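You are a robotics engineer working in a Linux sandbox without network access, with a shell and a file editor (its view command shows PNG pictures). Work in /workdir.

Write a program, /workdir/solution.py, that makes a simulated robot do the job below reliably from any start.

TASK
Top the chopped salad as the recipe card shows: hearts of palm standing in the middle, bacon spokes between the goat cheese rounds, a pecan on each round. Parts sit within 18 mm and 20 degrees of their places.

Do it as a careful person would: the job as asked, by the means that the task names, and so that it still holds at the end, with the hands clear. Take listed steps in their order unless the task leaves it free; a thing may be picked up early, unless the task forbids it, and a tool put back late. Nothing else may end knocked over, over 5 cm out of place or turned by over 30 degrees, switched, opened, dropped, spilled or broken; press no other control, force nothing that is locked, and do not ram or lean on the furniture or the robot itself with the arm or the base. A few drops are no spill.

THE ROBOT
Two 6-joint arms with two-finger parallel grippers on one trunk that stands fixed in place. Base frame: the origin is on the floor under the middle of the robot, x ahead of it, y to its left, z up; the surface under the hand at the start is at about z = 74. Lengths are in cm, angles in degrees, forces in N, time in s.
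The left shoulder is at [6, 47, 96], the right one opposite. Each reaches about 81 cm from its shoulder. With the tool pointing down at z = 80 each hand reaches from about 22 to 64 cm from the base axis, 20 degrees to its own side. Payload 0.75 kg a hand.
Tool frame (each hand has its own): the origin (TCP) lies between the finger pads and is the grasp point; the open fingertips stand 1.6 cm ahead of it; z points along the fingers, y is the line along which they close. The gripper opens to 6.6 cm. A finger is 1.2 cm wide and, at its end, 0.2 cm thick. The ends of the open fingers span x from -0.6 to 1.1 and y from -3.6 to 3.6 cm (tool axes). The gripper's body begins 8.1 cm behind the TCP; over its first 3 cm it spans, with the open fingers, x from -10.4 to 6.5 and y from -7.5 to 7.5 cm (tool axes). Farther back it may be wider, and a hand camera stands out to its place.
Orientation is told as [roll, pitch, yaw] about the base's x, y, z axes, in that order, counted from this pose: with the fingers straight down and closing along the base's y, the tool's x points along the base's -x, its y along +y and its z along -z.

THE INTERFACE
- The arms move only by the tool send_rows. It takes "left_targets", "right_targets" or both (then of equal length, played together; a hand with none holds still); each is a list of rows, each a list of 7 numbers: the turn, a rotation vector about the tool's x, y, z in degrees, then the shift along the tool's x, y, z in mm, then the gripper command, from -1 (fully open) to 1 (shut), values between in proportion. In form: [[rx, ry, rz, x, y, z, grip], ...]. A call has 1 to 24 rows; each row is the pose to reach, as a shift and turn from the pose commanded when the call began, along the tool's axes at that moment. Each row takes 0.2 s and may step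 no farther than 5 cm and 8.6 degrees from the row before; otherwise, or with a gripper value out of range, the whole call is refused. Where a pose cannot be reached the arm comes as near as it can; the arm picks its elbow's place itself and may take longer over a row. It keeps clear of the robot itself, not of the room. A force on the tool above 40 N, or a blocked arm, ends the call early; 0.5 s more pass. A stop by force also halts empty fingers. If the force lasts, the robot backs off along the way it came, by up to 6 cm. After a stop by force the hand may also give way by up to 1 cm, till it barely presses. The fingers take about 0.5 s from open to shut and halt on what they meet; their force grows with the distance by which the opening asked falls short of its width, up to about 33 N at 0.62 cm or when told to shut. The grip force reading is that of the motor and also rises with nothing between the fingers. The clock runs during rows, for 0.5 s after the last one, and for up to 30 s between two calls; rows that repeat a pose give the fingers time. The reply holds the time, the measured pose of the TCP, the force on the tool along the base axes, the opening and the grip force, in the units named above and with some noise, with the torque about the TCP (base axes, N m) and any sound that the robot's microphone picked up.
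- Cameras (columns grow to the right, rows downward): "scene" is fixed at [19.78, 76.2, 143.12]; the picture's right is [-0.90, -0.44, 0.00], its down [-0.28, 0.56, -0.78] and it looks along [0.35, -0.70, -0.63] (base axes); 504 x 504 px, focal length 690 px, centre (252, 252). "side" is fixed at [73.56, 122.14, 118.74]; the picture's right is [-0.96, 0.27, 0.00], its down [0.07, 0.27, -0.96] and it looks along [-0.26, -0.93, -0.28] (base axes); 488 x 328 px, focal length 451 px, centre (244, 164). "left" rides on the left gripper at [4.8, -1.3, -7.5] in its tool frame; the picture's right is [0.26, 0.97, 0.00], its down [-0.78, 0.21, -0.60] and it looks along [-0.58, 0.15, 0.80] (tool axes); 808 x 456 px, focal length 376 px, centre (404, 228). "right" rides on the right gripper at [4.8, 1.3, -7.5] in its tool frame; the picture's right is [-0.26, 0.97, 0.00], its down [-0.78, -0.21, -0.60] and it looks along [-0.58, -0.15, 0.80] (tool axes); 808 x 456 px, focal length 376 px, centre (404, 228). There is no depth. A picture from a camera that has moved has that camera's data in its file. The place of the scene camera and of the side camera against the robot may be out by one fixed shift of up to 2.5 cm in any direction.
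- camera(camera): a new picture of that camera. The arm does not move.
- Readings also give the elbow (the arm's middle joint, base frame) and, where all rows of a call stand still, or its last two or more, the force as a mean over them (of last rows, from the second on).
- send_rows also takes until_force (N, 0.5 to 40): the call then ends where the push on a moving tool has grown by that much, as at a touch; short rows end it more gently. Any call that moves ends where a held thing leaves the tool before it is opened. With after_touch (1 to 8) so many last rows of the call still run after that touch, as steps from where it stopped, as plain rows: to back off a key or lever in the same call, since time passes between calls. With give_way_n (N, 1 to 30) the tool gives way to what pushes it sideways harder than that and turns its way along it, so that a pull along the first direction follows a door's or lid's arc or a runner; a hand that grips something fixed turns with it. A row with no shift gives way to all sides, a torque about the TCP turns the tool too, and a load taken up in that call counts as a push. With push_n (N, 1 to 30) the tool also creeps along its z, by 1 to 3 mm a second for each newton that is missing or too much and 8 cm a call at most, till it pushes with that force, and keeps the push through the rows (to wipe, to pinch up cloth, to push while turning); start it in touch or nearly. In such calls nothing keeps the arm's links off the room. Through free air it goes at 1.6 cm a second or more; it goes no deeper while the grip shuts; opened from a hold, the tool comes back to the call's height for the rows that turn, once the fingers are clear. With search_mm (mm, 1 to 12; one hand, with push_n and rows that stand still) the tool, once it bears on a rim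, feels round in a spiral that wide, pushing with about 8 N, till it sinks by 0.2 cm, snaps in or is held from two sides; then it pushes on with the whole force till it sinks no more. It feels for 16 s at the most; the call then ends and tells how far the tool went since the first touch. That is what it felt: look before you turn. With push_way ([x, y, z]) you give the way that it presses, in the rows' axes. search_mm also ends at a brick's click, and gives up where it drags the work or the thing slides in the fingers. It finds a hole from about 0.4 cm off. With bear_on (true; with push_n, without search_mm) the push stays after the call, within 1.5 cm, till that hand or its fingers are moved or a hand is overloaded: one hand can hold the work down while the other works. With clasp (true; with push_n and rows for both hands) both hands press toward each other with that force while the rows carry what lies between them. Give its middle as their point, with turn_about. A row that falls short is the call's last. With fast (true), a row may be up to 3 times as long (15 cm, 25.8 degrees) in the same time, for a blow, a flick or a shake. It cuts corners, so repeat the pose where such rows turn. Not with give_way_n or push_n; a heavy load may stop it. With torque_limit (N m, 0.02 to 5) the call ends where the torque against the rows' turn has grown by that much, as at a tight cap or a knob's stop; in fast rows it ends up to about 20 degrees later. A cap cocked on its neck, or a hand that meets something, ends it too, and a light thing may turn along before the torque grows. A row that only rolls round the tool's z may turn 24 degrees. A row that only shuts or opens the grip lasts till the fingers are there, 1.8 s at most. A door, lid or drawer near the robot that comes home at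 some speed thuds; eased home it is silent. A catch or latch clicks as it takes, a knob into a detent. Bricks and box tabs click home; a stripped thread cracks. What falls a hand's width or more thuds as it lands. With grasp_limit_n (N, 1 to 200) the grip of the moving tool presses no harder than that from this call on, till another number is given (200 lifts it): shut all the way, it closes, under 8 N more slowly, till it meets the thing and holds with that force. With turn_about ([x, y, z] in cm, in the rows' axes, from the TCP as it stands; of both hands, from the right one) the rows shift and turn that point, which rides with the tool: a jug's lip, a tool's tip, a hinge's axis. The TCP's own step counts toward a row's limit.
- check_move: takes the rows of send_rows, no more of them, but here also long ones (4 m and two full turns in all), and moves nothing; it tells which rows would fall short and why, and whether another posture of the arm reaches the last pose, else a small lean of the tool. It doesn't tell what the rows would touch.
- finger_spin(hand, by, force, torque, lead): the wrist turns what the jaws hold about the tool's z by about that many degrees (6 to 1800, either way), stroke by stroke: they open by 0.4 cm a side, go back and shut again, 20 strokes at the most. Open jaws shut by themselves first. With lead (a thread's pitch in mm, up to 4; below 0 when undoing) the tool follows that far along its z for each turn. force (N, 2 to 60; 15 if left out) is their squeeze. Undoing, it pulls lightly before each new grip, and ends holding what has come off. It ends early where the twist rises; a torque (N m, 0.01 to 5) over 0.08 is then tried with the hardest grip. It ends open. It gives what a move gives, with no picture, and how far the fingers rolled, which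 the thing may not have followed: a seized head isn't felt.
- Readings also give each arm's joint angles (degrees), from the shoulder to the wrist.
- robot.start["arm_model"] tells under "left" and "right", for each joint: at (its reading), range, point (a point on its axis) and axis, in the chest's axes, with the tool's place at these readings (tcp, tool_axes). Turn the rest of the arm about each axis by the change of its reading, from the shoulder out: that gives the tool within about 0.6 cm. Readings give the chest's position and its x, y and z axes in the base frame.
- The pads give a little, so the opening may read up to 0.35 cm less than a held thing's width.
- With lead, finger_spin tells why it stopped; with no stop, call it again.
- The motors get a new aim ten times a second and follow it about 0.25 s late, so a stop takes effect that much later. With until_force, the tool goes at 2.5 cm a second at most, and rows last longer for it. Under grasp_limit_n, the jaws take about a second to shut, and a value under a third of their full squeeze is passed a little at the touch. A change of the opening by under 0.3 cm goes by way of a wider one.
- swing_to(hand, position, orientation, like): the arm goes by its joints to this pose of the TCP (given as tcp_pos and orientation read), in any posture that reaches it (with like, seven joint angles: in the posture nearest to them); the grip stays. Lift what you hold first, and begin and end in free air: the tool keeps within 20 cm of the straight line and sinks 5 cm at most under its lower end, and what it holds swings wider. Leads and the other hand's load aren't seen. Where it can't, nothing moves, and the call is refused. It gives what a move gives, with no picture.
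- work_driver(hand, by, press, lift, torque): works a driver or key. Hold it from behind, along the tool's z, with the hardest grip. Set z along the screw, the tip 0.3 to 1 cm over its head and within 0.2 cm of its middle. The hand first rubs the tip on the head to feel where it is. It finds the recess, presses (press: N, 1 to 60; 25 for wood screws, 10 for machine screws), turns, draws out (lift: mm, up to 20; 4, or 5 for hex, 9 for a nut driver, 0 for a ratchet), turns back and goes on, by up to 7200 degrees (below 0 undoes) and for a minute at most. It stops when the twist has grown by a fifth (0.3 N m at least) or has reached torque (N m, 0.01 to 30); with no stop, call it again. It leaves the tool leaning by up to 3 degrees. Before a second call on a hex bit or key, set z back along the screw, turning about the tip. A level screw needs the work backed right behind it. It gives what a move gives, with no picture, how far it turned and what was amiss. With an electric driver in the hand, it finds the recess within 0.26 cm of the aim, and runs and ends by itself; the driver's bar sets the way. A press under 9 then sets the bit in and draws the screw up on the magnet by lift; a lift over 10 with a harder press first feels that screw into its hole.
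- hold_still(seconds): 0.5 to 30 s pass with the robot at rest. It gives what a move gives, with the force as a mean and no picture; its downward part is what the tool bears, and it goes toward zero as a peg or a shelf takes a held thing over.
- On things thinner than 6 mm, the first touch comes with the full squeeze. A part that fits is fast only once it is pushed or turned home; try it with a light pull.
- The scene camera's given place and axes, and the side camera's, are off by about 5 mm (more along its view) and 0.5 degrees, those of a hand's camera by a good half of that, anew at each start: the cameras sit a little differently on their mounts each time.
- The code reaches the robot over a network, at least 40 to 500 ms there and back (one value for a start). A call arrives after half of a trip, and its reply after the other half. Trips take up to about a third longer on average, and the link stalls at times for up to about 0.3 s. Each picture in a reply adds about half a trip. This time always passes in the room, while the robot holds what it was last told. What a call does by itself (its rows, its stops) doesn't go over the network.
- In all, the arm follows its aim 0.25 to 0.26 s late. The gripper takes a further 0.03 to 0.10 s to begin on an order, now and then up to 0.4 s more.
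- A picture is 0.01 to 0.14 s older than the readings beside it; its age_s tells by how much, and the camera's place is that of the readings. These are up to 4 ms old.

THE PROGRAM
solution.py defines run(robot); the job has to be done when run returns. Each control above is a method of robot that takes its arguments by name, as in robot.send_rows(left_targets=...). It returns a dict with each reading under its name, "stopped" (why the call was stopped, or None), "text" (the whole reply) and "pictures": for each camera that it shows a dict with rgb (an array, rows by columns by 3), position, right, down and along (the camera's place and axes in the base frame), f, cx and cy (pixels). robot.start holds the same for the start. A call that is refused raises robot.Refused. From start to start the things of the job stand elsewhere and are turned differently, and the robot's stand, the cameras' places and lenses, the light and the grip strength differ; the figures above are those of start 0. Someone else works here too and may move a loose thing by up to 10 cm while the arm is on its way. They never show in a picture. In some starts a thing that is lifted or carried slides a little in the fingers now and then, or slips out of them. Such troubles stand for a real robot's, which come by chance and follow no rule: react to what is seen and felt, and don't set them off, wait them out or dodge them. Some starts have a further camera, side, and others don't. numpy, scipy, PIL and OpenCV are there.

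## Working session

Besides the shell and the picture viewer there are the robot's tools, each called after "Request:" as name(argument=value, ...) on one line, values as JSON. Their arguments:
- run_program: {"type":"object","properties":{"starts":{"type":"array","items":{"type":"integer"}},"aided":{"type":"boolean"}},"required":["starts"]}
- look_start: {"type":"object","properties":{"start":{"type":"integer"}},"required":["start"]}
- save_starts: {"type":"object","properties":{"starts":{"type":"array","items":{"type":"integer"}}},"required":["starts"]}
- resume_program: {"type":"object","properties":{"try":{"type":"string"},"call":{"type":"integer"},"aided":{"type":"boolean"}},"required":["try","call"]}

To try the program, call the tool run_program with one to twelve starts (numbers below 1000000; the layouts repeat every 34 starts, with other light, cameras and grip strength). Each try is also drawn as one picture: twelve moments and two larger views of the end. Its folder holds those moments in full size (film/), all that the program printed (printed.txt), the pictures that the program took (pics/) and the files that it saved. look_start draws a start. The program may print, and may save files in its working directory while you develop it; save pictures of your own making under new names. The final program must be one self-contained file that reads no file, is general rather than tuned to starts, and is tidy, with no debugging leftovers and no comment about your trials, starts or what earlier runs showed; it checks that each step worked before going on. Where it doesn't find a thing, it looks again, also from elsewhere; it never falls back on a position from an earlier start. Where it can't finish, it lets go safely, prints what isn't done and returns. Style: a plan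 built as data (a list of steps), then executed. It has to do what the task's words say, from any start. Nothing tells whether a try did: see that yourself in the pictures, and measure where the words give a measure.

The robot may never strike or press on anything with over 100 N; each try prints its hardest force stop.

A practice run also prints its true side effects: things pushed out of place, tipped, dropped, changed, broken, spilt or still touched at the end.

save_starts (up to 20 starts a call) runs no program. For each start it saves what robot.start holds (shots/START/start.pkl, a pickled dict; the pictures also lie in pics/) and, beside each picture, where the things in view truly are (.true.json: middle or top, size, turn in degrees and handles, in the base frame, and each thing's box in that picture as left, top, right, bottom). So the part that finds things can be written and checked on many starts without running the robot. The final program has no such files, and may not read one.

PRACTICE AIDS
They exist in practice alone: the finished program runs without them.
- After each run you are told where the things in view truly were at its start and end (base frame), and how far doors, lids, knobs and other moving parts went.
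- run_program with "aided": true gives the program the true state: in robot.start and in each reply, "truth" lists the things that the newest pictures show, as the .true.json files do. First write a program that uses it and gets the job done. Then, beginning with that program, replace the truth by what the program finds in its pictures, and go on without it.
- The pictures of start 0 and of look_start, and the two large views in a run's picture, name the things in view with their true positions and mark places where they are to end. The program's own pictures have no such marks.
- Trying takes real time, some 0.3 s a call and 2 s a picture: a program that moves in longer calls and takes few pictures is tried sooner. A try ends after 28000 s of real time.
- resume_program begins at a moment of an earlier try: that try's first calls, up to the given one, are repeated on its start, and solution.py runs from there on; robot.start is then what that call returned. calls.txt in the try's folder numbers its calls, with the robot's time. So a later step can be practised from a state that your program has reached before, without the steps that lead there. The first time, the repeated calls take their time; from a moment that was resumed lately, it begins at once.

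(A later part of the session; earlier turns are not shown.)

Request:
run_program(starts=[4082,4083,4084,4085,4086,4087,4088,4089,4090,4091])

```text
start 4082: the program ran to its end; ended at 1106 s after 459 calls; force stops 0; side effects: none; picture: runs/052_start4082/film.png
truly, at the start (base frame, cm): salad plate middle [53.6, 6.5, 75.4], turned -91.0 degrees; heart of palm piece middle [35.0, 13.9, 75.3], turned 106.0 degrees; heart of palm piece middle [28.8, 35.6, 75.3], turned -92.0 degrees; heart of palm piece middle [44.6, 37.3, 76.3], turned -9.0 degrees; bacon strip middle [58.5, -18.8, 75.5], turned 34.0 degrees; bacon strip middle [34.2, -38.1, 74.5], turned -171.0 degrees; bacon strip middle [60.2, -25.2, 75.5], turned -159.0 degrees; goat cheese round middle [65.3, 48.8, 74.8], turned -23.0 degrees; goat cheese round middle [55.0, 33.5, 75.8], turned -5.0 degrees; goat cheese round middle [54.3, 24.3, 75.8], turned 81.0 degrees; candied pecan middle [46.1, -18.6, 75.5], turned 13.0 degrees; candied pecan middle [45.6, -23.5, 75.5], turned -9.0 degrees; candied pecan middle [47.6, -32.9, 75.5], turned 9.0 degrees; white prep board middle [51.5, -25.2, 74.5], turned -84.0 degrees; maple prep board middle [51.0, 33.5, 74.5], turned -90.0 degrees
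truly, at the end (base frame, cm): salad plate middle [53.6, 6.4, 75.4], turned -91.0 degrees; heart of palm piece middle [55.4, 6.5, 78.1], turned 71.0 degrees; heart of palm piece middle [52.2, 8.4, 78.1], turned -1.0 degrees; heart of palm piece middle [52.5, 4.8, 78.1], turned 75.0 degrees; bacon strip middle [56.8, 12.1, 77.3], turned 59.0 degrees; bacon strip middle [56.6, 0.8, 77.3], turned -62.0 degrees; bacon strip middle [47.0, 6.8, 77.3], turned 177.0 degrees; goat cheese round middle [50.3, 12.4, 77.6], turned -104.0 degrees; goat cheese round middle [50.0, 0.7, 77.6], turned -107.0 degrees; goat cheese round middle [60.2, 6.6, 77.6], turned 65.0 degrees; candied pecan middle [60.1, 7.2, 78.9], turned -178.0 degrees; candied pecan middle [50.0, 0.4, 78.9], turned 61.0 degrees; candied pecan middle [50.2, 12.2, 78.9], turned -63.0 degrees; maple prep board middle [51.0, 33.5, 74.5], turned -90.0 degrees; white prep board middle [51.5, -25.2, 74.5], turned -84.0 degrees
The salad is topped.

start 4083: the program ran to its end; ended at 924 s after 455 calls; force stops 0; side effects: none; picture: runs/052_start4083/film.png
truly, at the start (base frame, cm): salad plate middle [58.5, 5.3, 75.4], turned -90.0 degrees; heart of palm piece middle [41.9, 34.4, 76.3], turned 92.0 degrees; heart of palm piece middle [59.6, 31.8, 75.3], turned 29.0 degrees; heart of palm piece middle [33.0, 44.3, 75.2], turned 68.0 degrees; bacon strip middle [58.7, -14.9, 75.5], turned 127.0 degrees; bacon strip middle [68.3, -13.2, 74.5], turned -93.0 degrees; bacon strip middle [55.9, -42.6, 74.5], turned 102.0 degrees; goat cheese round middle [49.6, 45.4, 75.4], turned 9.0 degrees; goat cheese round middle [48.6, 36.6, 75.8], turned 45.0 degrees; goat cheese round middle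 [44.4, 26.1, 75.8], turned 120.0 degrees; candied pecan middle [46.3, -16.3, 75.5], turned 7.0 degrees; candied pecan middle [46.3, -23.5, 75.5], turned -5.0 degrees; candied pecan middle [47.9, -31.0, 75.5], turned 30.0 degrees; maple prep board middle [41.8, 34.5, 74.5], turned -107.0 degrees; white prep board middle [51.0, -23.5, 74.5], turned -90.0 degrees
truly, at the end (base frame, cm): salad plate middle [58.5, 5.3, 75.4], turned -90.0 degrees; heart of palm piece middle [57.4, 4.5, 78.1], turned 168.0 degrees; heart of palm piece middle [60.4, 5.7, 78.1], turned -19.0 degrees; heart of palm piece middle [57.2, 7.5, 78.1], turned -59.0 degrees; bacon strip middle [61.7, 11.3, 77.3], turned 60.0 degrees; bacon strip middle [51.4, 5.8, 77.3], turned -178.0 degrees; bacon strip middle [61.7, -0.1, 77.3], turned -57.0 degrees; goat cheese round middle [65.0, 5.7, 77.6], turned -129.0 degrees; goat cheese round middle [55.2, 11.3, 77.6], turned 80.0 degrees; goat cheese round middle [54.8, -0.1, 77.6], turned 135.0 degrees; candied pecan middle [65.1, 6.0, 78.9], turned 178.0 degrees; candied pecan middle [54.3, -0.2, 78.9], turned -125.0 degrees; candied pecan middle [54.9, 11.4, 78.9], turned -60.0 degrees; maple prep board middle [41.8, 34.5, 74.5], turned -107.0 degrees; white prep board middle [51.0, -23.5, 74.5], turned -90.0 degrees
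The salad is topped.

start 4084: the program ran to its end; ended at 1045 s after 458 calls; force stops 0; side effects: none; picture: runs/052_start4084/film.png
truly, at the start (base frame, cm): salad plate middle [56.5, -1.5, 75.4], turned -90.0 degrees; heart of palm piece middle [42.3, 36.4, 75.3], turned 117.0 degrees; heart of palm piece middle [30.3, 17.8, 75.3], turned -77.0 degrees; heart of palm piece middle [38.8, 16.7, 75.3], turned -57.0 degrees; bacon strip middle [48.1, -42.9, 75.0], turned 10.0 degrees; bacon strip middle [49.4, -23.9, 75.5], turned -92.0 degrees; bacon strip middle [60.5, -37.0, 75.0], turned 54.0 degrees; goat cheese round middle [69.8, 33.7, 75.8], turned -16.0 degrees; goat cheese round middle [67.0, 27.1, 75.8], turned -28.0 degrees; goat cheese round middle [64.1, 18.7, 75.8], turned 95.0 degrees; candied pecan middle [41.9, -22.7, 75.5], turned -68.0 degrees; candied pecan middle [42.7, -31.2, 75.5], turned 8.0 degrees; candied pecan middle [44.4, -38.2, 75.5], turned 16.0 degrees; white prep board middle [47.3, -30.1, 74.5], turned -77.0 degrees; maple prep board middle [63.3, 28.7, 74.5], turned -113.0 degrees
truly, at the end (base frame, cm): salad plate middle [56.5, -1.5, 75.4], turned -90.0 degrees; heart of palm piece middle [55.3, -3.4, 78.1], turned 72.0 degrees; heart of palm piece middle [55.4, 0.7, 78.1], turned 172.0 degrees; heart of palm piece middle [58.6, -1.3, 78.1], turned -120.0 degrees; bacon strip middle [59.9, -7.5, 77.3], turned -65.0 degrees; bacon strip middle [60.0, 4.5, 77.3], turned 61.0 degrees; bacon strip middle [49.6, -1.7, 77.3], turned 178.0 degrees; goat cheese round middle [53.2, -7.0, 77.6], turned -89.0 degrees; goat cheese round middle [63.3, -1.3, 77.6], turned -101.0 degrees; goat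 cheese round middle [52.8, 4.4, 77.6], turned 52.0 degrees; candied pecan middle [62.7, -1.7, 78.9], turned 4.0 degrees; candied pecan middle [53.1, -7.4, 78.9], turned -120.0 degrees; candied pecan middle [52.8, 4.5, 78.9], turned -61.0 degrees; white prep board middle [47.4, -30.0, 74.5], turned -76.0 degrees
The salad is topped.

start 4085: the program ran to its end; ended at 922 s after 453 calls; force stops 0; side effects: none; picture: runs/052_start4085/film.png
truly, at the start (base frame, cm): salad plate middle [58.3, -4.3, 75.4], turned -92.0 degrees; heart of palm piece middle [57.6, 36.6, 75.3], turned -80.0 degrees; heart of palm piece middle [34.9, 21.9, 76.3], turned -144.0 degrees; heart of palm piece middle [63.9, 32.7, 75.3], turned -59.0 degrees; bacon strip middle [36.9, 1.2, 74.5], turned -13.0 degrees; bacon strip middle [55.3, -52.3, 74.5], turned 32.0 degrees; bacon strip middle [63.9, -23.3, 74.5], turned 67.0 degrees; goat cheese round middle [49.0, 32.0, 75.8], turned -2.0 degrees; goat cheese round middle [47.8, 24.8, 75.8], turned -14.0 degrees; goat cheese round middle [46.7, 17.7, 75.8], turned -6.0 degrees; candied pecan middle [42.1, -22.8, 75.4], turned 96.0 degrees; candied pecan middle [43.7, -32.6, 75.5], turned 103.0 degrees; candied pecan middle [41.9, -41.8, 75.5], turned 1.0 degrees; maple prep board middle [43.9, 25.5, 74.5], turned -99.0 degrees; white prep board middle [46.8, -34.8, 74.5], turned -92.0 degrees
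truly, at the end (base frame, cm): salad plate middle [58.3, -4.3, 75.4], turned -92.0 degrees; heart of palm piece middle [57.3, -6.1, 78.1], turned -118.0 degrees; heart of palm piece middle [60.5, -4.1, 78.1], turned 176.0 degrees; heart of palm piece middle [57.0, -2.3, 78.1], turned -128.0 degrees; bacon strip middle [51.7, -4.2, 77.3], turned 179.0 degrees; bacon strip middle [61.4, -10.5, 77.3], turned -59.0 degrees; bacon strip middle [61.9, 1.6, 77.3], turned 61.0 degrees; goat cheese round middle [54.7, -10.2, 77.6], turned 13.0 degrees; goat cheese round middle [54.5, 2.0, 77.6], turned 108.0 degrees; goat cheese round middle [65.3, -4.2, 77.6], turned -81.0 degrees; candied pecan middle [54.7, -10.3, 78.9], turned 58.0 degrees; candied pecan middle [65.3, -4.3, 78.9], turned 2.0 degrees; candied pecan middle [54.3, 2.3, 78.9], turned -58.0 degrees; white prep board middle [46.6, -34.8, 74.5], turned -92.0 degrees; maple prep board middle [43.9, 25.5, 74.5], turned -99.0 degrees
The salad is topped.

start 4086: the program ran to its end; ended at 876 s after 446 calls; force stops 0; side effects: none; picture: runs/052_start4086/film.png
truly, at the start (base frame, cm): salad plate middle [58.5, -6.7, 75.4], turned -91.0 degrees; heart of palm piece middle [69.8, 27.2, 75.3], turned -34.0 degrees; heart of palm piece middle [60.7, 20.8, 75.3], turned 44.0 degrees; heart of palm piece middle [33.4, 35.4, 75.2], turned -177.0 degrees; bacon strip middle [29.9, -38.6, 74.5], turned -106.0 degrees; bacon strip middle [53.2, -25.2, 75.5], turned -167.0 degrees; bacon strip middle [64.5, -42.3, 74.5], turned -168.0 degrees; goat cheese round middle [43.7, 29.0, 75.8], turned 13.0 degrees; goat cheese round middle [44.5, 21.9, 75.8], turned 1.0 degrees; goat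 cheese round middle [45.2, 14.7, 75.8], turned 9.0 degrees; candied pecan middle [45.4, -26.8, 75.5], turned 8.0 degrees; candied pecan middle [44.4, -35.0, 75.5], turned -40.0 degrees; candied pecan middle [45.7, -41.2, 75.5], turned 4.0 degrees; maple prep board middle [40.5, 21.4, 74.5], turned -84.0 degrees; white prep board middle [50.3, -34.0, 74.5], turned -89.0 degrees
truly, at the end (base frame, cm): salad plate middle [58.5, -6.7, 75.4], turned -92.0 degrees; heart of palm piece middle [57.2, -8.5, 78.1], turned -142.0 degrees; heart of palm piece middle [57.4, -5.1, 78.1], turned -20.0 degrees; heart of palm piece middle [60.2, -7.0, 78.1], turned 179.0 degrees; bacon strip middle [61.8, -1.3, 77.3], turned 58.0 degrees; bacon strip middle [61.5, -12.5, 77.3], turned -64.0 degrees; bacon strip middle [51.7, -6.5, 77.3], turned 176.0 degrees; goat cheese round middle [54.5, -12.7, 77.6], turned -118.0 degrees; goat cheese round middle [55.3, -1.0, 77.6], turned -49.0 degrees; goat cheese round middle [64.6, -7.4, 77.6], turned -72.0 degrees; candied pecan middle [55.2, -1.0, 78.9], turned 120.0 degrees; candied pecan middle [54.5, -12.7, 78.9], turned 56.0 degrees; candied pecan middle [64.5, -7.7, 78.9], turned 176.0 degrees; white prep board middle [50.1, -34.1, 74.5], turned -88.0 degrees; maple prep board middle [40.5, 21.4, 74.5], turned -84.0 degrees
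The salad is topped.

start 4087: the program ran to its end; ended at 849 s after 401 calls; force stops 0; side effects: none; picture: runs/052_start4087/film.png
truly, at the start (base frame, cm): salad plate middle [50.3, 0.8, 75.4], turned -92.0 degrees; heart of palm piece middle [38.1, 41.3, 76.3], turned -21.0 degrees; heart of palm piece middle [68.7, 18.1, 75.3], turned 15.0 degrees; heart of palm piece middle [46.3, 27.2, 76.3], turned 74.0 degrees; bacon strip middle [58.6, -24.6, 75.5], turned -135.0 degrees; bacon strip middle [31.1, -8.3, 74.5], turned 69.0 degrees; bacon strip middle [58.7, -44.4, 75.5], turned 171.0 degrees; goat cheese round middle [46.6, 41.3, 75.8], turned 48.0 degrees; goat cheese round middle [50.8, 34.0, 75.8], turned 13.0 degrees; goat cheese round middle [53.1, 27.1, 75.8], turned 21.0 degrees; candied pecan middle [50.1, -20.5, 75.0], turned 178.0 degrees; candied pecan middle [48.6, -32.5, 75.5], turned -15.0 degrees; candied pecan middle [49.0, -39.0, 75.5], turned 88.0 degrees; maple prep board middle [47.0, 32.7, 74.5], turned -72.0 degrees
truly, at the end (base frame, cm): salad plate middle [50.3, 0.7, 75.4], turned -92.0 degrees; heart of palm piece middle [49.3, -0.9, 78.1], turned 83.0 degrees; heart of palm piece middle [49.5, 2.5, 78.1], turned -34.0 degrees; heart of palm piece middle [52.6, 0.9, 78.1], turned -55.0 degrees; bacon strip middle [53.5, -5.1, 77.3], turned -64.0 degrees; bacon strip middle [54.1, 6.4, 77.3], turned 59.0 degrees; bacon strip middle [43.3, 0.9, 77.3], turned 178.0 degrees; goat cheese round middle [47.1, -5.0, 77.6], turned 48.0 degrees; goat cheese round middle [47.3, 6.8, 77.6], turned 21.0 degrees; goat cheese round middle [57.0, 0.5, 77.6], turned 109.0 degrees; candied pecan middle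 [47.3, 6.7, 78.9], turned 118.0 degrees; candied pecan middle [56.9, 0.5, 78.9], turned 177.0 degrees; candied pecan middle [46.9, -5.0, 78.9], turned 59.0 degrees; maple prep board middle [47.0, 32.7, 74.5], turned -72.0 degrees; white prep board middle [53.2, -33.6, 74.5], turned -98.0 degrees
The salad is topped.

start 4088: the program ran to its end; ended at 798 s after 391 calls; force stops 0; side effects: none; picture: runs/052_start4088/film.png
truly, at the start (base frame, cm): salad plate middle [54.1, 1.0, 75.4], turned -2.0 degrees; heart of palm piece middle [70.8, 21.8, 75.3], turned 49.0 degrees; heart of palm piece middle [75.3, 25.5, 75.3], turned 86.0 degrees; heart of palm piece middle [62.0, 28.2, 75.2], turned -72.0 degrees; bacon strip middle [28.1, -17.9, 74.5], turned -158.0 degrees; bacon strip middle [40.2, -48.7, 74.5], turned -124.0 degrees; bacon strip middle [67.7, -18.6, 74.5], turned -57.0 degrees; goat cheese round middle [49.3, 41.2, 75.8], turned -166.0 degrees; goat cheese round middle [52.1, 32.5, 75.8], turned 15.0 degrees; goat cheese round middle [54.6, 25.7, 75.8], turned 23.0 degrees; candied pecan middle [46.7, -16.6, 75.3], turned -113.0 degrees; candied pecan middle [46.5, -26.2, 75.5], turned -108.0 degrees; candied pecan middle [46.3, -35.7, 75.5], turned 3.0 degrees; spinner lid middle [38.2, 87.2, 75.5], turned -90.0 degrees; white prep board middle [51.0, -28.5, 74.5], turned -90.0 degrees; drive disc middle [52.8, 102.5, 76.6], turned -90.0 degrees
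truly, at the end (base frame, cm): salad plate middle [54.1, 1.0, 75.4], turned -2.0 degrees; heart of palm piece middle [52.4, 0.2, 78.1], turned 38.0 degrees; heart of palm piece middle [54.1, 3.1, 78.1], turned 23.0 degrees; heart of palm piece middle [56.0, 0.4, 78.1], turned 111.0 degrees; bacon strip middle [53.9, -5.4, 77.3], turned -92.0 degrees; bacon strip middle [60.0, 4.3, 77.3], turned 33.0 degrees; bacon strip middle [48.5, 4.7, 77.3], turned 151.0 degrees; goat cheese round middle [48.1, -2.0, 77.6], turned -80.0 degrees; goat cheese round middle [54.4, 7.8, 77.6], turned 59.0 degrees; goat cheese round middle [60.1, -2.4, 77.6], turned 98.0 degrees; candied pecan middle [48.1, -2.2, 78.9], turned -148.0 degrees; candied pecan middle [60.1, -2.7, 78.9], turned 148.0 degrees; candied pecan middle [54.6, 8.0, 78.9], turned 88.0 degrees; maple prep board middle [48.3, 31.1, 74.5], turned -70.0 degrees; white prep board middle [51.0, -28.5, 74.5], turned -90.0 degrees
The salad is topped.

start 4089: the program ran to its end; ended at 837 s after 416 calls; force stops 0; side effects: none; picture: runs/052_start4089/film.png
truly, at the start (base frame, cm): salad plate middle [55.4, 5.3, 75.4], turned -86.0 degrees; heart of palm piece middle [34.2, 42.5, 75.3], turned 91.0 degrees; heart of palm piece middle [37.4, 11.0, 75.3], turned -118.0 degrees; heart of palm piece middle [47.2, 26.0, 76.3], turned -158.0 degrees; bacon strip middle [54.7, -17.8, 75.0], turned -3.0 degrees; bacon strip middle [31.3, 0.6, 74.5], turned 178.0 degrees; bacon strip middle [64.9, -24.5, 74.5], turned -169.0 degrees; goat cheese round middle [63.7, 40.3, 74.8], turned 140.0 degrees; goat cheese round middle [51.1, 36.1, 75.8], turned 1.0 degrees; goat cheese round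 middle [51.8, 29.0, 75.8], turned 9.0 degrees; candied pecan middle [39.5, -16.1, 75.5], turned -21.0 degrees; candied pecan middle [40.4, -27.0, 75.5], turned 8.0 degrees; candied pecan middle [43.1, -34.0, 75.5], turned 70.0 degrees; white prep board middle [45.0, -26.0, 74.5], turned -77.0 degrees
truly, at the end (base frame, cm): salad plate middle [55.4, 5.3, 75.4], turned -86.0 degrees; heart of palm piece middle [54.0, 6.9, 78.1], turned 0.0 degrees; heart of palm piece middle [57.3, 5.7, 78.1], turned -148.0 degrees; heart of palm piece middle [54.3, 3.6, 78.1], turned -65.0 degrees; bacon strip middle [58.2, 11.6, 77.3], turned 63.0 degrees; bacon strip middle [59.1, -0.3, 77.3], turned -58.0 degrees; bacon strip middle [48.5, 5.0, 77.3], turned -175.0 degrees; goat cheese round middle [51.3, 10.8, 77.6], turned 142.0 degrees; goat cheese round middle [52.4, -0.6, 77.6], turned -87.0 degrees; goat cheese round middle [61.8, 5.8, 77.6], turned -35.0 degrees; candied pecan middle [52.1, -0.7, 78.9], turned -115.0 degrees; candied pecan middle [51.3, 10.7, 78.9], turned -55.0 degrees; candied pecan middle [61.8, 6.4, 78.9], turned -174.0 degrees; maple prep board middle [47.1, 35.7, 74.5], turned -84.0 degrees; white prep board middle [45.1, -25.9, 74.5], turned -77.0 degrees
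The salad is topped.

start 4090: the program ran to its end; ended at 1152 s after 605 calls; force stops 0; side effects: none; picture: runs/052_start4090/film.png
truly, at the start (base frame, cm): salad plate middle [57.2, -4.1, 75.4], turned -86.0 degrees; heart of palm piece middle [74.5, 26.5, 75.3], turned 56.0 degrees; heart of palm piece middle [43.0, 19.9, 76.3], turned 143.0 degrees; heart of palm piece middle [54.5, 38.5, 75.3], turned -171.0 degrees; bacon strip middle [34.5, -22.1, 74.5], turned 62.0 degrees; bacon strip middle [58.5, -47.6, 75.3], turned -92.0 degrees; bacon strip middle [67.0, -30.2, 74.5], turned 96.0 degrees; goat cheese round middle [55.0, 30.7, 75.8], turned 7.0 degrees; goat cheese round middle [55.0, 23.5, 75.8], turned -5.0 degrees; goat cheese round middle [55.0, 16.3, 75.8], turned 3.0 degrees; candied pecan middle [44.0, -29.3, 75.5], turned 12.0 degrees; candied pecan middle [45.2, -34.2, 75.5], turned -70.0 degrees; candied pecan middle [46.4, -39.4, 75.5], turned 164.0 degrees; white prep board middle [49.3, -36.1, 74.5], turned -85.0 degrees; maple prep board middle [51.0, 23.5, 74.5], turned -90.0 degrees
truly, at the end (base frame, cm): salad plate middle [57.2, -4.1, 75.4], turned -86.0 degrees; heart of palm piece middle [56.1, -6.4, 78.1], turned -49.0 degrees; heart of palm piece middle [59.0, -4.4, 78.1], turned 112.0 degrees; heart of palm piece middle [56.0, -2.4, 78.1], turned 92.0 degrees; bacon strip middle [61.0, -10.1, 77.3], turned -50.0 degrees; bacon strip middle [59.9, 1.2, 77.3], turned 63.0 degrees; bacon strip middle [50.2, -4.9, 77.3], turned -177.0 degrees; goat cheese round middle [54.0, -10.4, 77.6], turned 11.0 degrees; goat cheese round middle [63.1, -4.1, 77.6], turned -77.0 degrees; goat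 cheese round middle [53.7, 1.5, 77.6], turned -11.0 degrees; candied pecan middle [63.1, -4.3, 78.9], turned -177.0 degrees; white prep board middle [49.3, -36.1, 74.5], turned -85.0 degrees; maple prep board middle [51.0, 23.5, 74.5], turned -90.0 degrees
The salad is topped.

start 4091: the program ran to its end; ended at 983 s after 470 calls; force stops 0; side effects: none; picture: runs/052_start4091/film.png
truly, at the start (base frame, cm): salad plate middle [57.5, 5.9, 75.4], turned -86.0 degrees; heart of palm piece middle [32.6, 43.7, 75.3], turned 29.0 degrees; heart of palm piece middle [41.9, 31.2, 75.3], turned -22.0 degrees; heart of palm piece middle [52.8, 32.7, 76.3], turned -63.0 degrees; bacon strip middle [68.9, -30.1, 75.1], turned -138.0 degrees; bacon strip middle [38.7, -38.9, 74.5], turned -159.0 degrees; bacon strip middle [28.6, -15.0, 74.5], turned -30.0 degrees; goat cheese round middle [48.5, 49.6, 74.8], turned -19.0 degrees; goat cheese round middle [60.6, 36.5, 75.8], turned 12.0 degrees; goat cheese round middle [62.8, 29.6, 75.8], turned 20.0 degrees; candied pecan middle [50.3, -20.5, 75.5], turned 22.0 degrees; candied pecan middle [53.2, -24.9, 75.5], turned -108.0 degrees; candied pecan middle [53.9, -34.4, 75.5], turned 18.0 degrees; white prep board middle [56.6, -26.2, 74.5], turned -75.0 degrees; maple prep board middle [56.8, 35.3, 74.5], turned -73.0 degrees
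truly, at the end (base frame, cm): salad plate middle [57.5, 5.9, 75.4], turned -86.0 degrees; heart of palm piece middle [56.4, 7.8, 78.1], turned 79.0 degrees; heart of palm piece middle [56.5, 4.5, 78.1], turned -128.0 degrees; heart of palm piece middle [60.3, 6.7, 78.1], turned 0.0 degrees; bacon strip middle [50.5, 5.1, 77.3], turned -179.0 degrees; bacon strip middle [61.2, 0.5, 77.3], turned -47.0 degrees; bacon strip middle [60.4, 12.3, 77.3], turned 63.0 degrees; goat cheese round middle [53.9, 11.6, 77.6], turned 21.0 degrees; goat cheese round middle [55.0, -0.1, 77.6], turned 32.0 degrees; goat cheese round middle [64.1, 6.8, 77.6], turned 86.0 degrees; candied pecan middle [64.0, 7.3, 78.9], turned -176.0 degrees; candied pecan middle [54.8, -0.3, 78.9], turned -115.0 degrees; candied pecan middle [53.9, 11.9, 78.9], turned 125.0 degrees; maple prep board middle [56.8, 35.3, 74.5], turned -73.0 degrees; white prep board middle [56.9, -26.0, 74.5], turned -75.0 degrees
The salad is topped.
```

```bash
cd /workdir && python3 dev/score.py - <<'EOF'
4082 53.6 6.4 -91 | 55.4 6.5 78.1 52.2 8.4 78.1 52.5 4.8 78.1 | 56.8 12.1 77.3 59 56.6 0.8 77.3 -62 47.0 6.8 77.3 177 | 50.3 12.4 77.6 50.0 0.7 77.6 60.2 6.6 77.6 | 60.1 7.2 78.9 -178 50.0 0.4 78.9 61 50.2 12.2 78.9 -63
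4083 58.5 5.3 -90 | 57.4 4.5 78.1 60.4 5.7 78.1 57.2 7.5 78.1 | 61.7 11.3 77.3 60 51.4 5.8 77.3 -178 61.7 -0.1 77.3 -57 | 65.0 5.7 77.6 55.2 11.3 77.6 54.8 -0.1 77.6 | 65.1 6.0 78.9 178 54.3 -0.2 78.9 -125 54.9 11.4 78.9 -60
4084 56.5 -1.5 -90 | 55.3 -3.4 78.1 55.4 0.7 78.1 58.6 -1.3 78.1 | 59.9 -7.5 77.3 -65 60.0 4.5 77.3 61 49.6 -1.7 77.3 178 | 53.2 -7.0 77.6 63.3 -1.3 77.6 52.8 4.4 77.6 | 62.7 -1.7 78.9 4 53.1 -7.4 78.9 -120 52.8 4.5 78.9 -61
4085 58.3 -4.3 -92 | 57.3 -6.1 78.1 60.5 -4.1 78.1 57.0 -2.3 78.1 | 51.7 -4.2 77.3 179 61.4 -10.5 77.3 -59 61.9 1.6 77.3 61 | 54.7 -10.2 77.6 54.5 2.0 77.6 65.3 -4.2 77.6 | 54.7 -10.3 78.9 58 65.3 -4.3 78.9 2 54.3 2.3 78.9 -58
4086 58.5 -6.7 -92 | 57.2 -8.5 78.1 57.4 -5.1 78.1 60.2 -7.0 78.1 | 61.8 -1.3 77.3 58 61.5 -12.5 77.3 -64 51.7 -6.5 77.3 176 | 54.5 -12.7 77.6 55.3 -1.0 77.6 64.6 -7.4 77.6 | 55.2 -1.0 78.9 120 54.5 -12.7 78.9 56 64.5 -7.7 78.9 176
4087 50.3 0.7 -92 | 49.3 -0.9 78.1 49.5 2.5 78.1 52.6 0.9 78.1 | 53.5 -5.1 77.3 -64 54.1 6.4 77.3 59 43.3 0.9 77.3 178 | 47.1 -5.0 77.6 47.3 6.8 77.6 57.0 0.5 77.6 | 47.3 6.7 78.9 118 56.9 0.5 78.9 177 46.9 -5.0 78.9 59
4088 54.1 1.0 -2 | 52.4 0.2 78.1 54.1 3.1 78.1 56.0 0.4 78.1 | 53.9 -5.4 77.3 -92 60.0 4.3 77.3 33 48.5 4.7 77.3 151 | 48.1 -2.0 77.6 54.4 7.8 77.6 60.1 -2.4 77.6 | 48.1 -2.2 78.9 -148 60.1 -2.7 78.9 148 54.6 8.0 78.9 88
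4089 55.4 5.3 -86 | 54.0 6.9 78.1 57.3 5.7 78.1 54.3 3.6 78.1 | 58.2 11.6 77.3 63 59.1 -0.3 77.3 -58 48.5 5.0 77.3 -175 | 51.3 10.8 77.6 52.4 -0.6 77.6 61.8 5.8 77.6 | 52.1 -0.7 78.9 -115 51.3 10.7 78.9 -55 61.8 6.4 78.9 -174
4091 57.5 5.9 -86 | 56.4 7.8 78.1 56.5 4.5 78.1 60.3 6.7 78.1 | 50.5 5.1 77.3 -179 61.2 0.5 77.3 -47 60.4 12.3 77.3 63 | 53.9 11.6 77.6 55.0 -0.1 77.6 64.1 6.8 77.6 | 64.0 7.3 78.9 -176 54.8 -0.3 78.9 -115 53.9 11.9 78.9 125
EOF
ls runs/052_start4090/pics | grep png | tail -24 | tr '\n' ' '; ls runs/052_start4090/film
```

```text
4082 OK  h 2/6/1 mm | b 2/3/3 mm 0/2/1 deg | g 3/1/2 mm | c 9/2/3 mm 3/2/2 deg
4083 OK  h 4/6/9 mm | b 3/7/4 mm 0/2/3 deg | g 4/2/5 mm | c 7/4/9 mm 2/0/5 deg
4084 OK  h 3/5/3 mm | b 3/3/2 mm 1/2/5 deg | g 2/4/3 mm | c 5/4/1 mm 4/1/0 deg
4085 OK  h 4/5/2 mm | b 3/1/3 mm 3/1/3 deg | g 5/8/2 mm | c 4/11/3 mm 4/4/0 deg
4086 OK  h 3/2/3 mm | b 3/1/2 mm 0/2/2 deg | g 8/2/6 mm | c 10/3/6 mm 2/2/2 deg
4087 OK  h 5/1/0 mm | b 3/3/1 mm 1/0/2 deg | g 0/2/4 mm | c 1/2/2 mm 1/0/1 deg
4088 OK  h 2/1/5 mm | b 2/3/2 mm 3/0/5 deg | g 1/2/4 mm | c 4/1/4 mm 0/4/0 deg
4089 OK  h 3/3/3 mm | b 3/3/1 mm 1/1/2 deg | g 3/4/1 mm | c 7/4/4 mm 2/1/1 deg
4091 OK  h 11/3/4 mm | b 4/5/1 mm 1/3/9 deg | g 4/2/4 mm | c 10/5/3 mm 0/1/1 deg
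540_right.png 543_right.png 545_right.png 548_left.png 550_left.png 552_left.png 557_right.png 568_right.png 575_right.png 577_right.png 580_right.png 583_right.png 586_right.png 597_right.png 604_right.png 607_right.png 617_right.png 626_right.png 629_right.png 640_right.png 647_right.png 649_right.png 652_right.png 655_right.png 00_0s.png
01_38s.png
02_62s.png
03_137s.png
04_201s.png
05_282s.png
06_354s.png
07_488s.png
08_673s.png
09_883s.png
10_985s.png
11_1152s.png
```

View /workdir/runs/052_start4090/film.png

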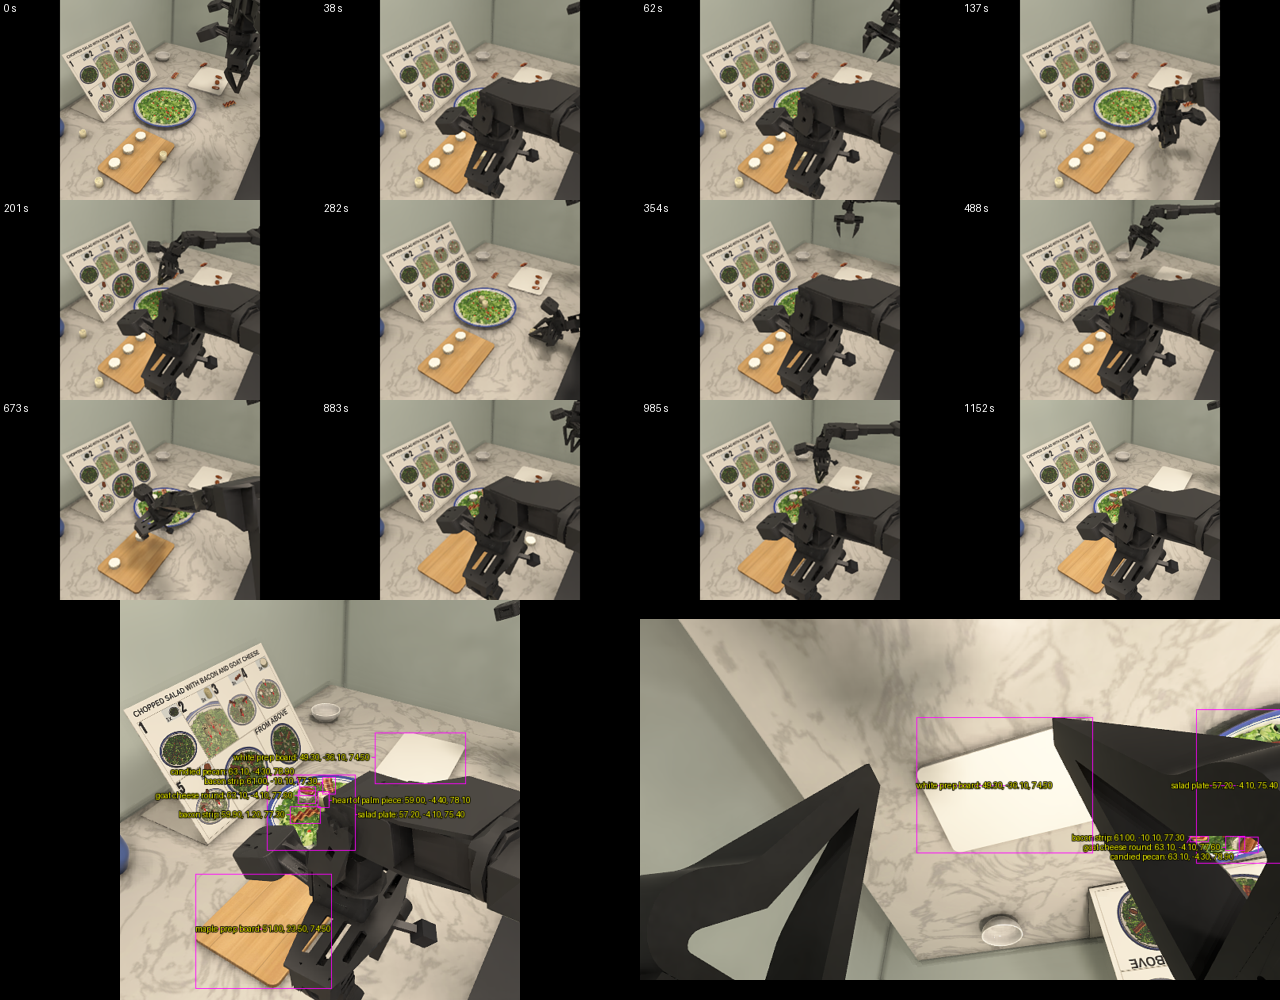

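```bash
cd /workdir && python3 - <<'EOF'
from PIL import Image
d='runs/052_start4090/pics/'
ims=[Image.open(d+n+'_right.png').convert('RGB') for n in ('647','649','652','655')]
w,h=ims[0].size
M=Image.new('RGB',(2*w,2*h))
for i,im in enumerate(ims): M.paste(im,((i%2)*w,(i//2)*h))
M.save('/tmp/end4090.png'); print(M.size)
EOF
ls runs/052_start4090/pics | grep png | sed 's/.png//' | tr '\n' ' ' | sed 's/_left/L/g; s/_right/R/g'; echo; grep -n -iE "hand.?over|relay|pass" solution.py | head -20
```

```text
(1616, 912)
000L 000R 000_scene 000_side 005L 007L 010L 012L 015L 017L 020L 022L 025L 027L 034R 036R 039R 041R 044R 046R 049R 051R 054R 056R 061L 064L 066L 069L 079L 088L 093R 096L 099L 101L 106R 118R 127R 130L 141L 150L 153L 163L 175L 179R 191R 199R 201R 205R 208R 211R 213R 215R 217R 228R 239R 245R 256R 265R 268R 280R 283R 287R 289R 301R 309R 311R 321R 330R 332R 335R 339R 343L 352L 359L 361L 363L 368R 380R 387R 391L 400L 411L 413L 423L 432L 435R 449R 451R 453R 455R 458R 461R 466L 468L 470L 472L 474L 476L 478L 480L 482L 484L 489R 491R 493R 495R 497R 499R 501R 503R 505R 507R 509R 512R 515R 520L 522L 524L 528R 540R 543R 545R 548L 550L 552L 557R 568R 575R 577R 580R 583R 586R 597R 604R 607R 617R 626R 629R 640R 647R 649R 652R 655R 
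1017:HAND_OVER = np.array([33.0, 0.0, 0.0])  # both hands reach here with ease
1147:    """Free level places for setting a part down: near the hand-over point and near to each arm."""
1152:    for wish in HAND_OVER + [[0, 0, 0], [0, 9, 0], [0, -9, 0], [7, 26, 0], [7, -26, 0]]:
1200:                onward = min(onward, 3 * HOP + 0.1 * norm((spot - HAND_OVER)[:2]))
```

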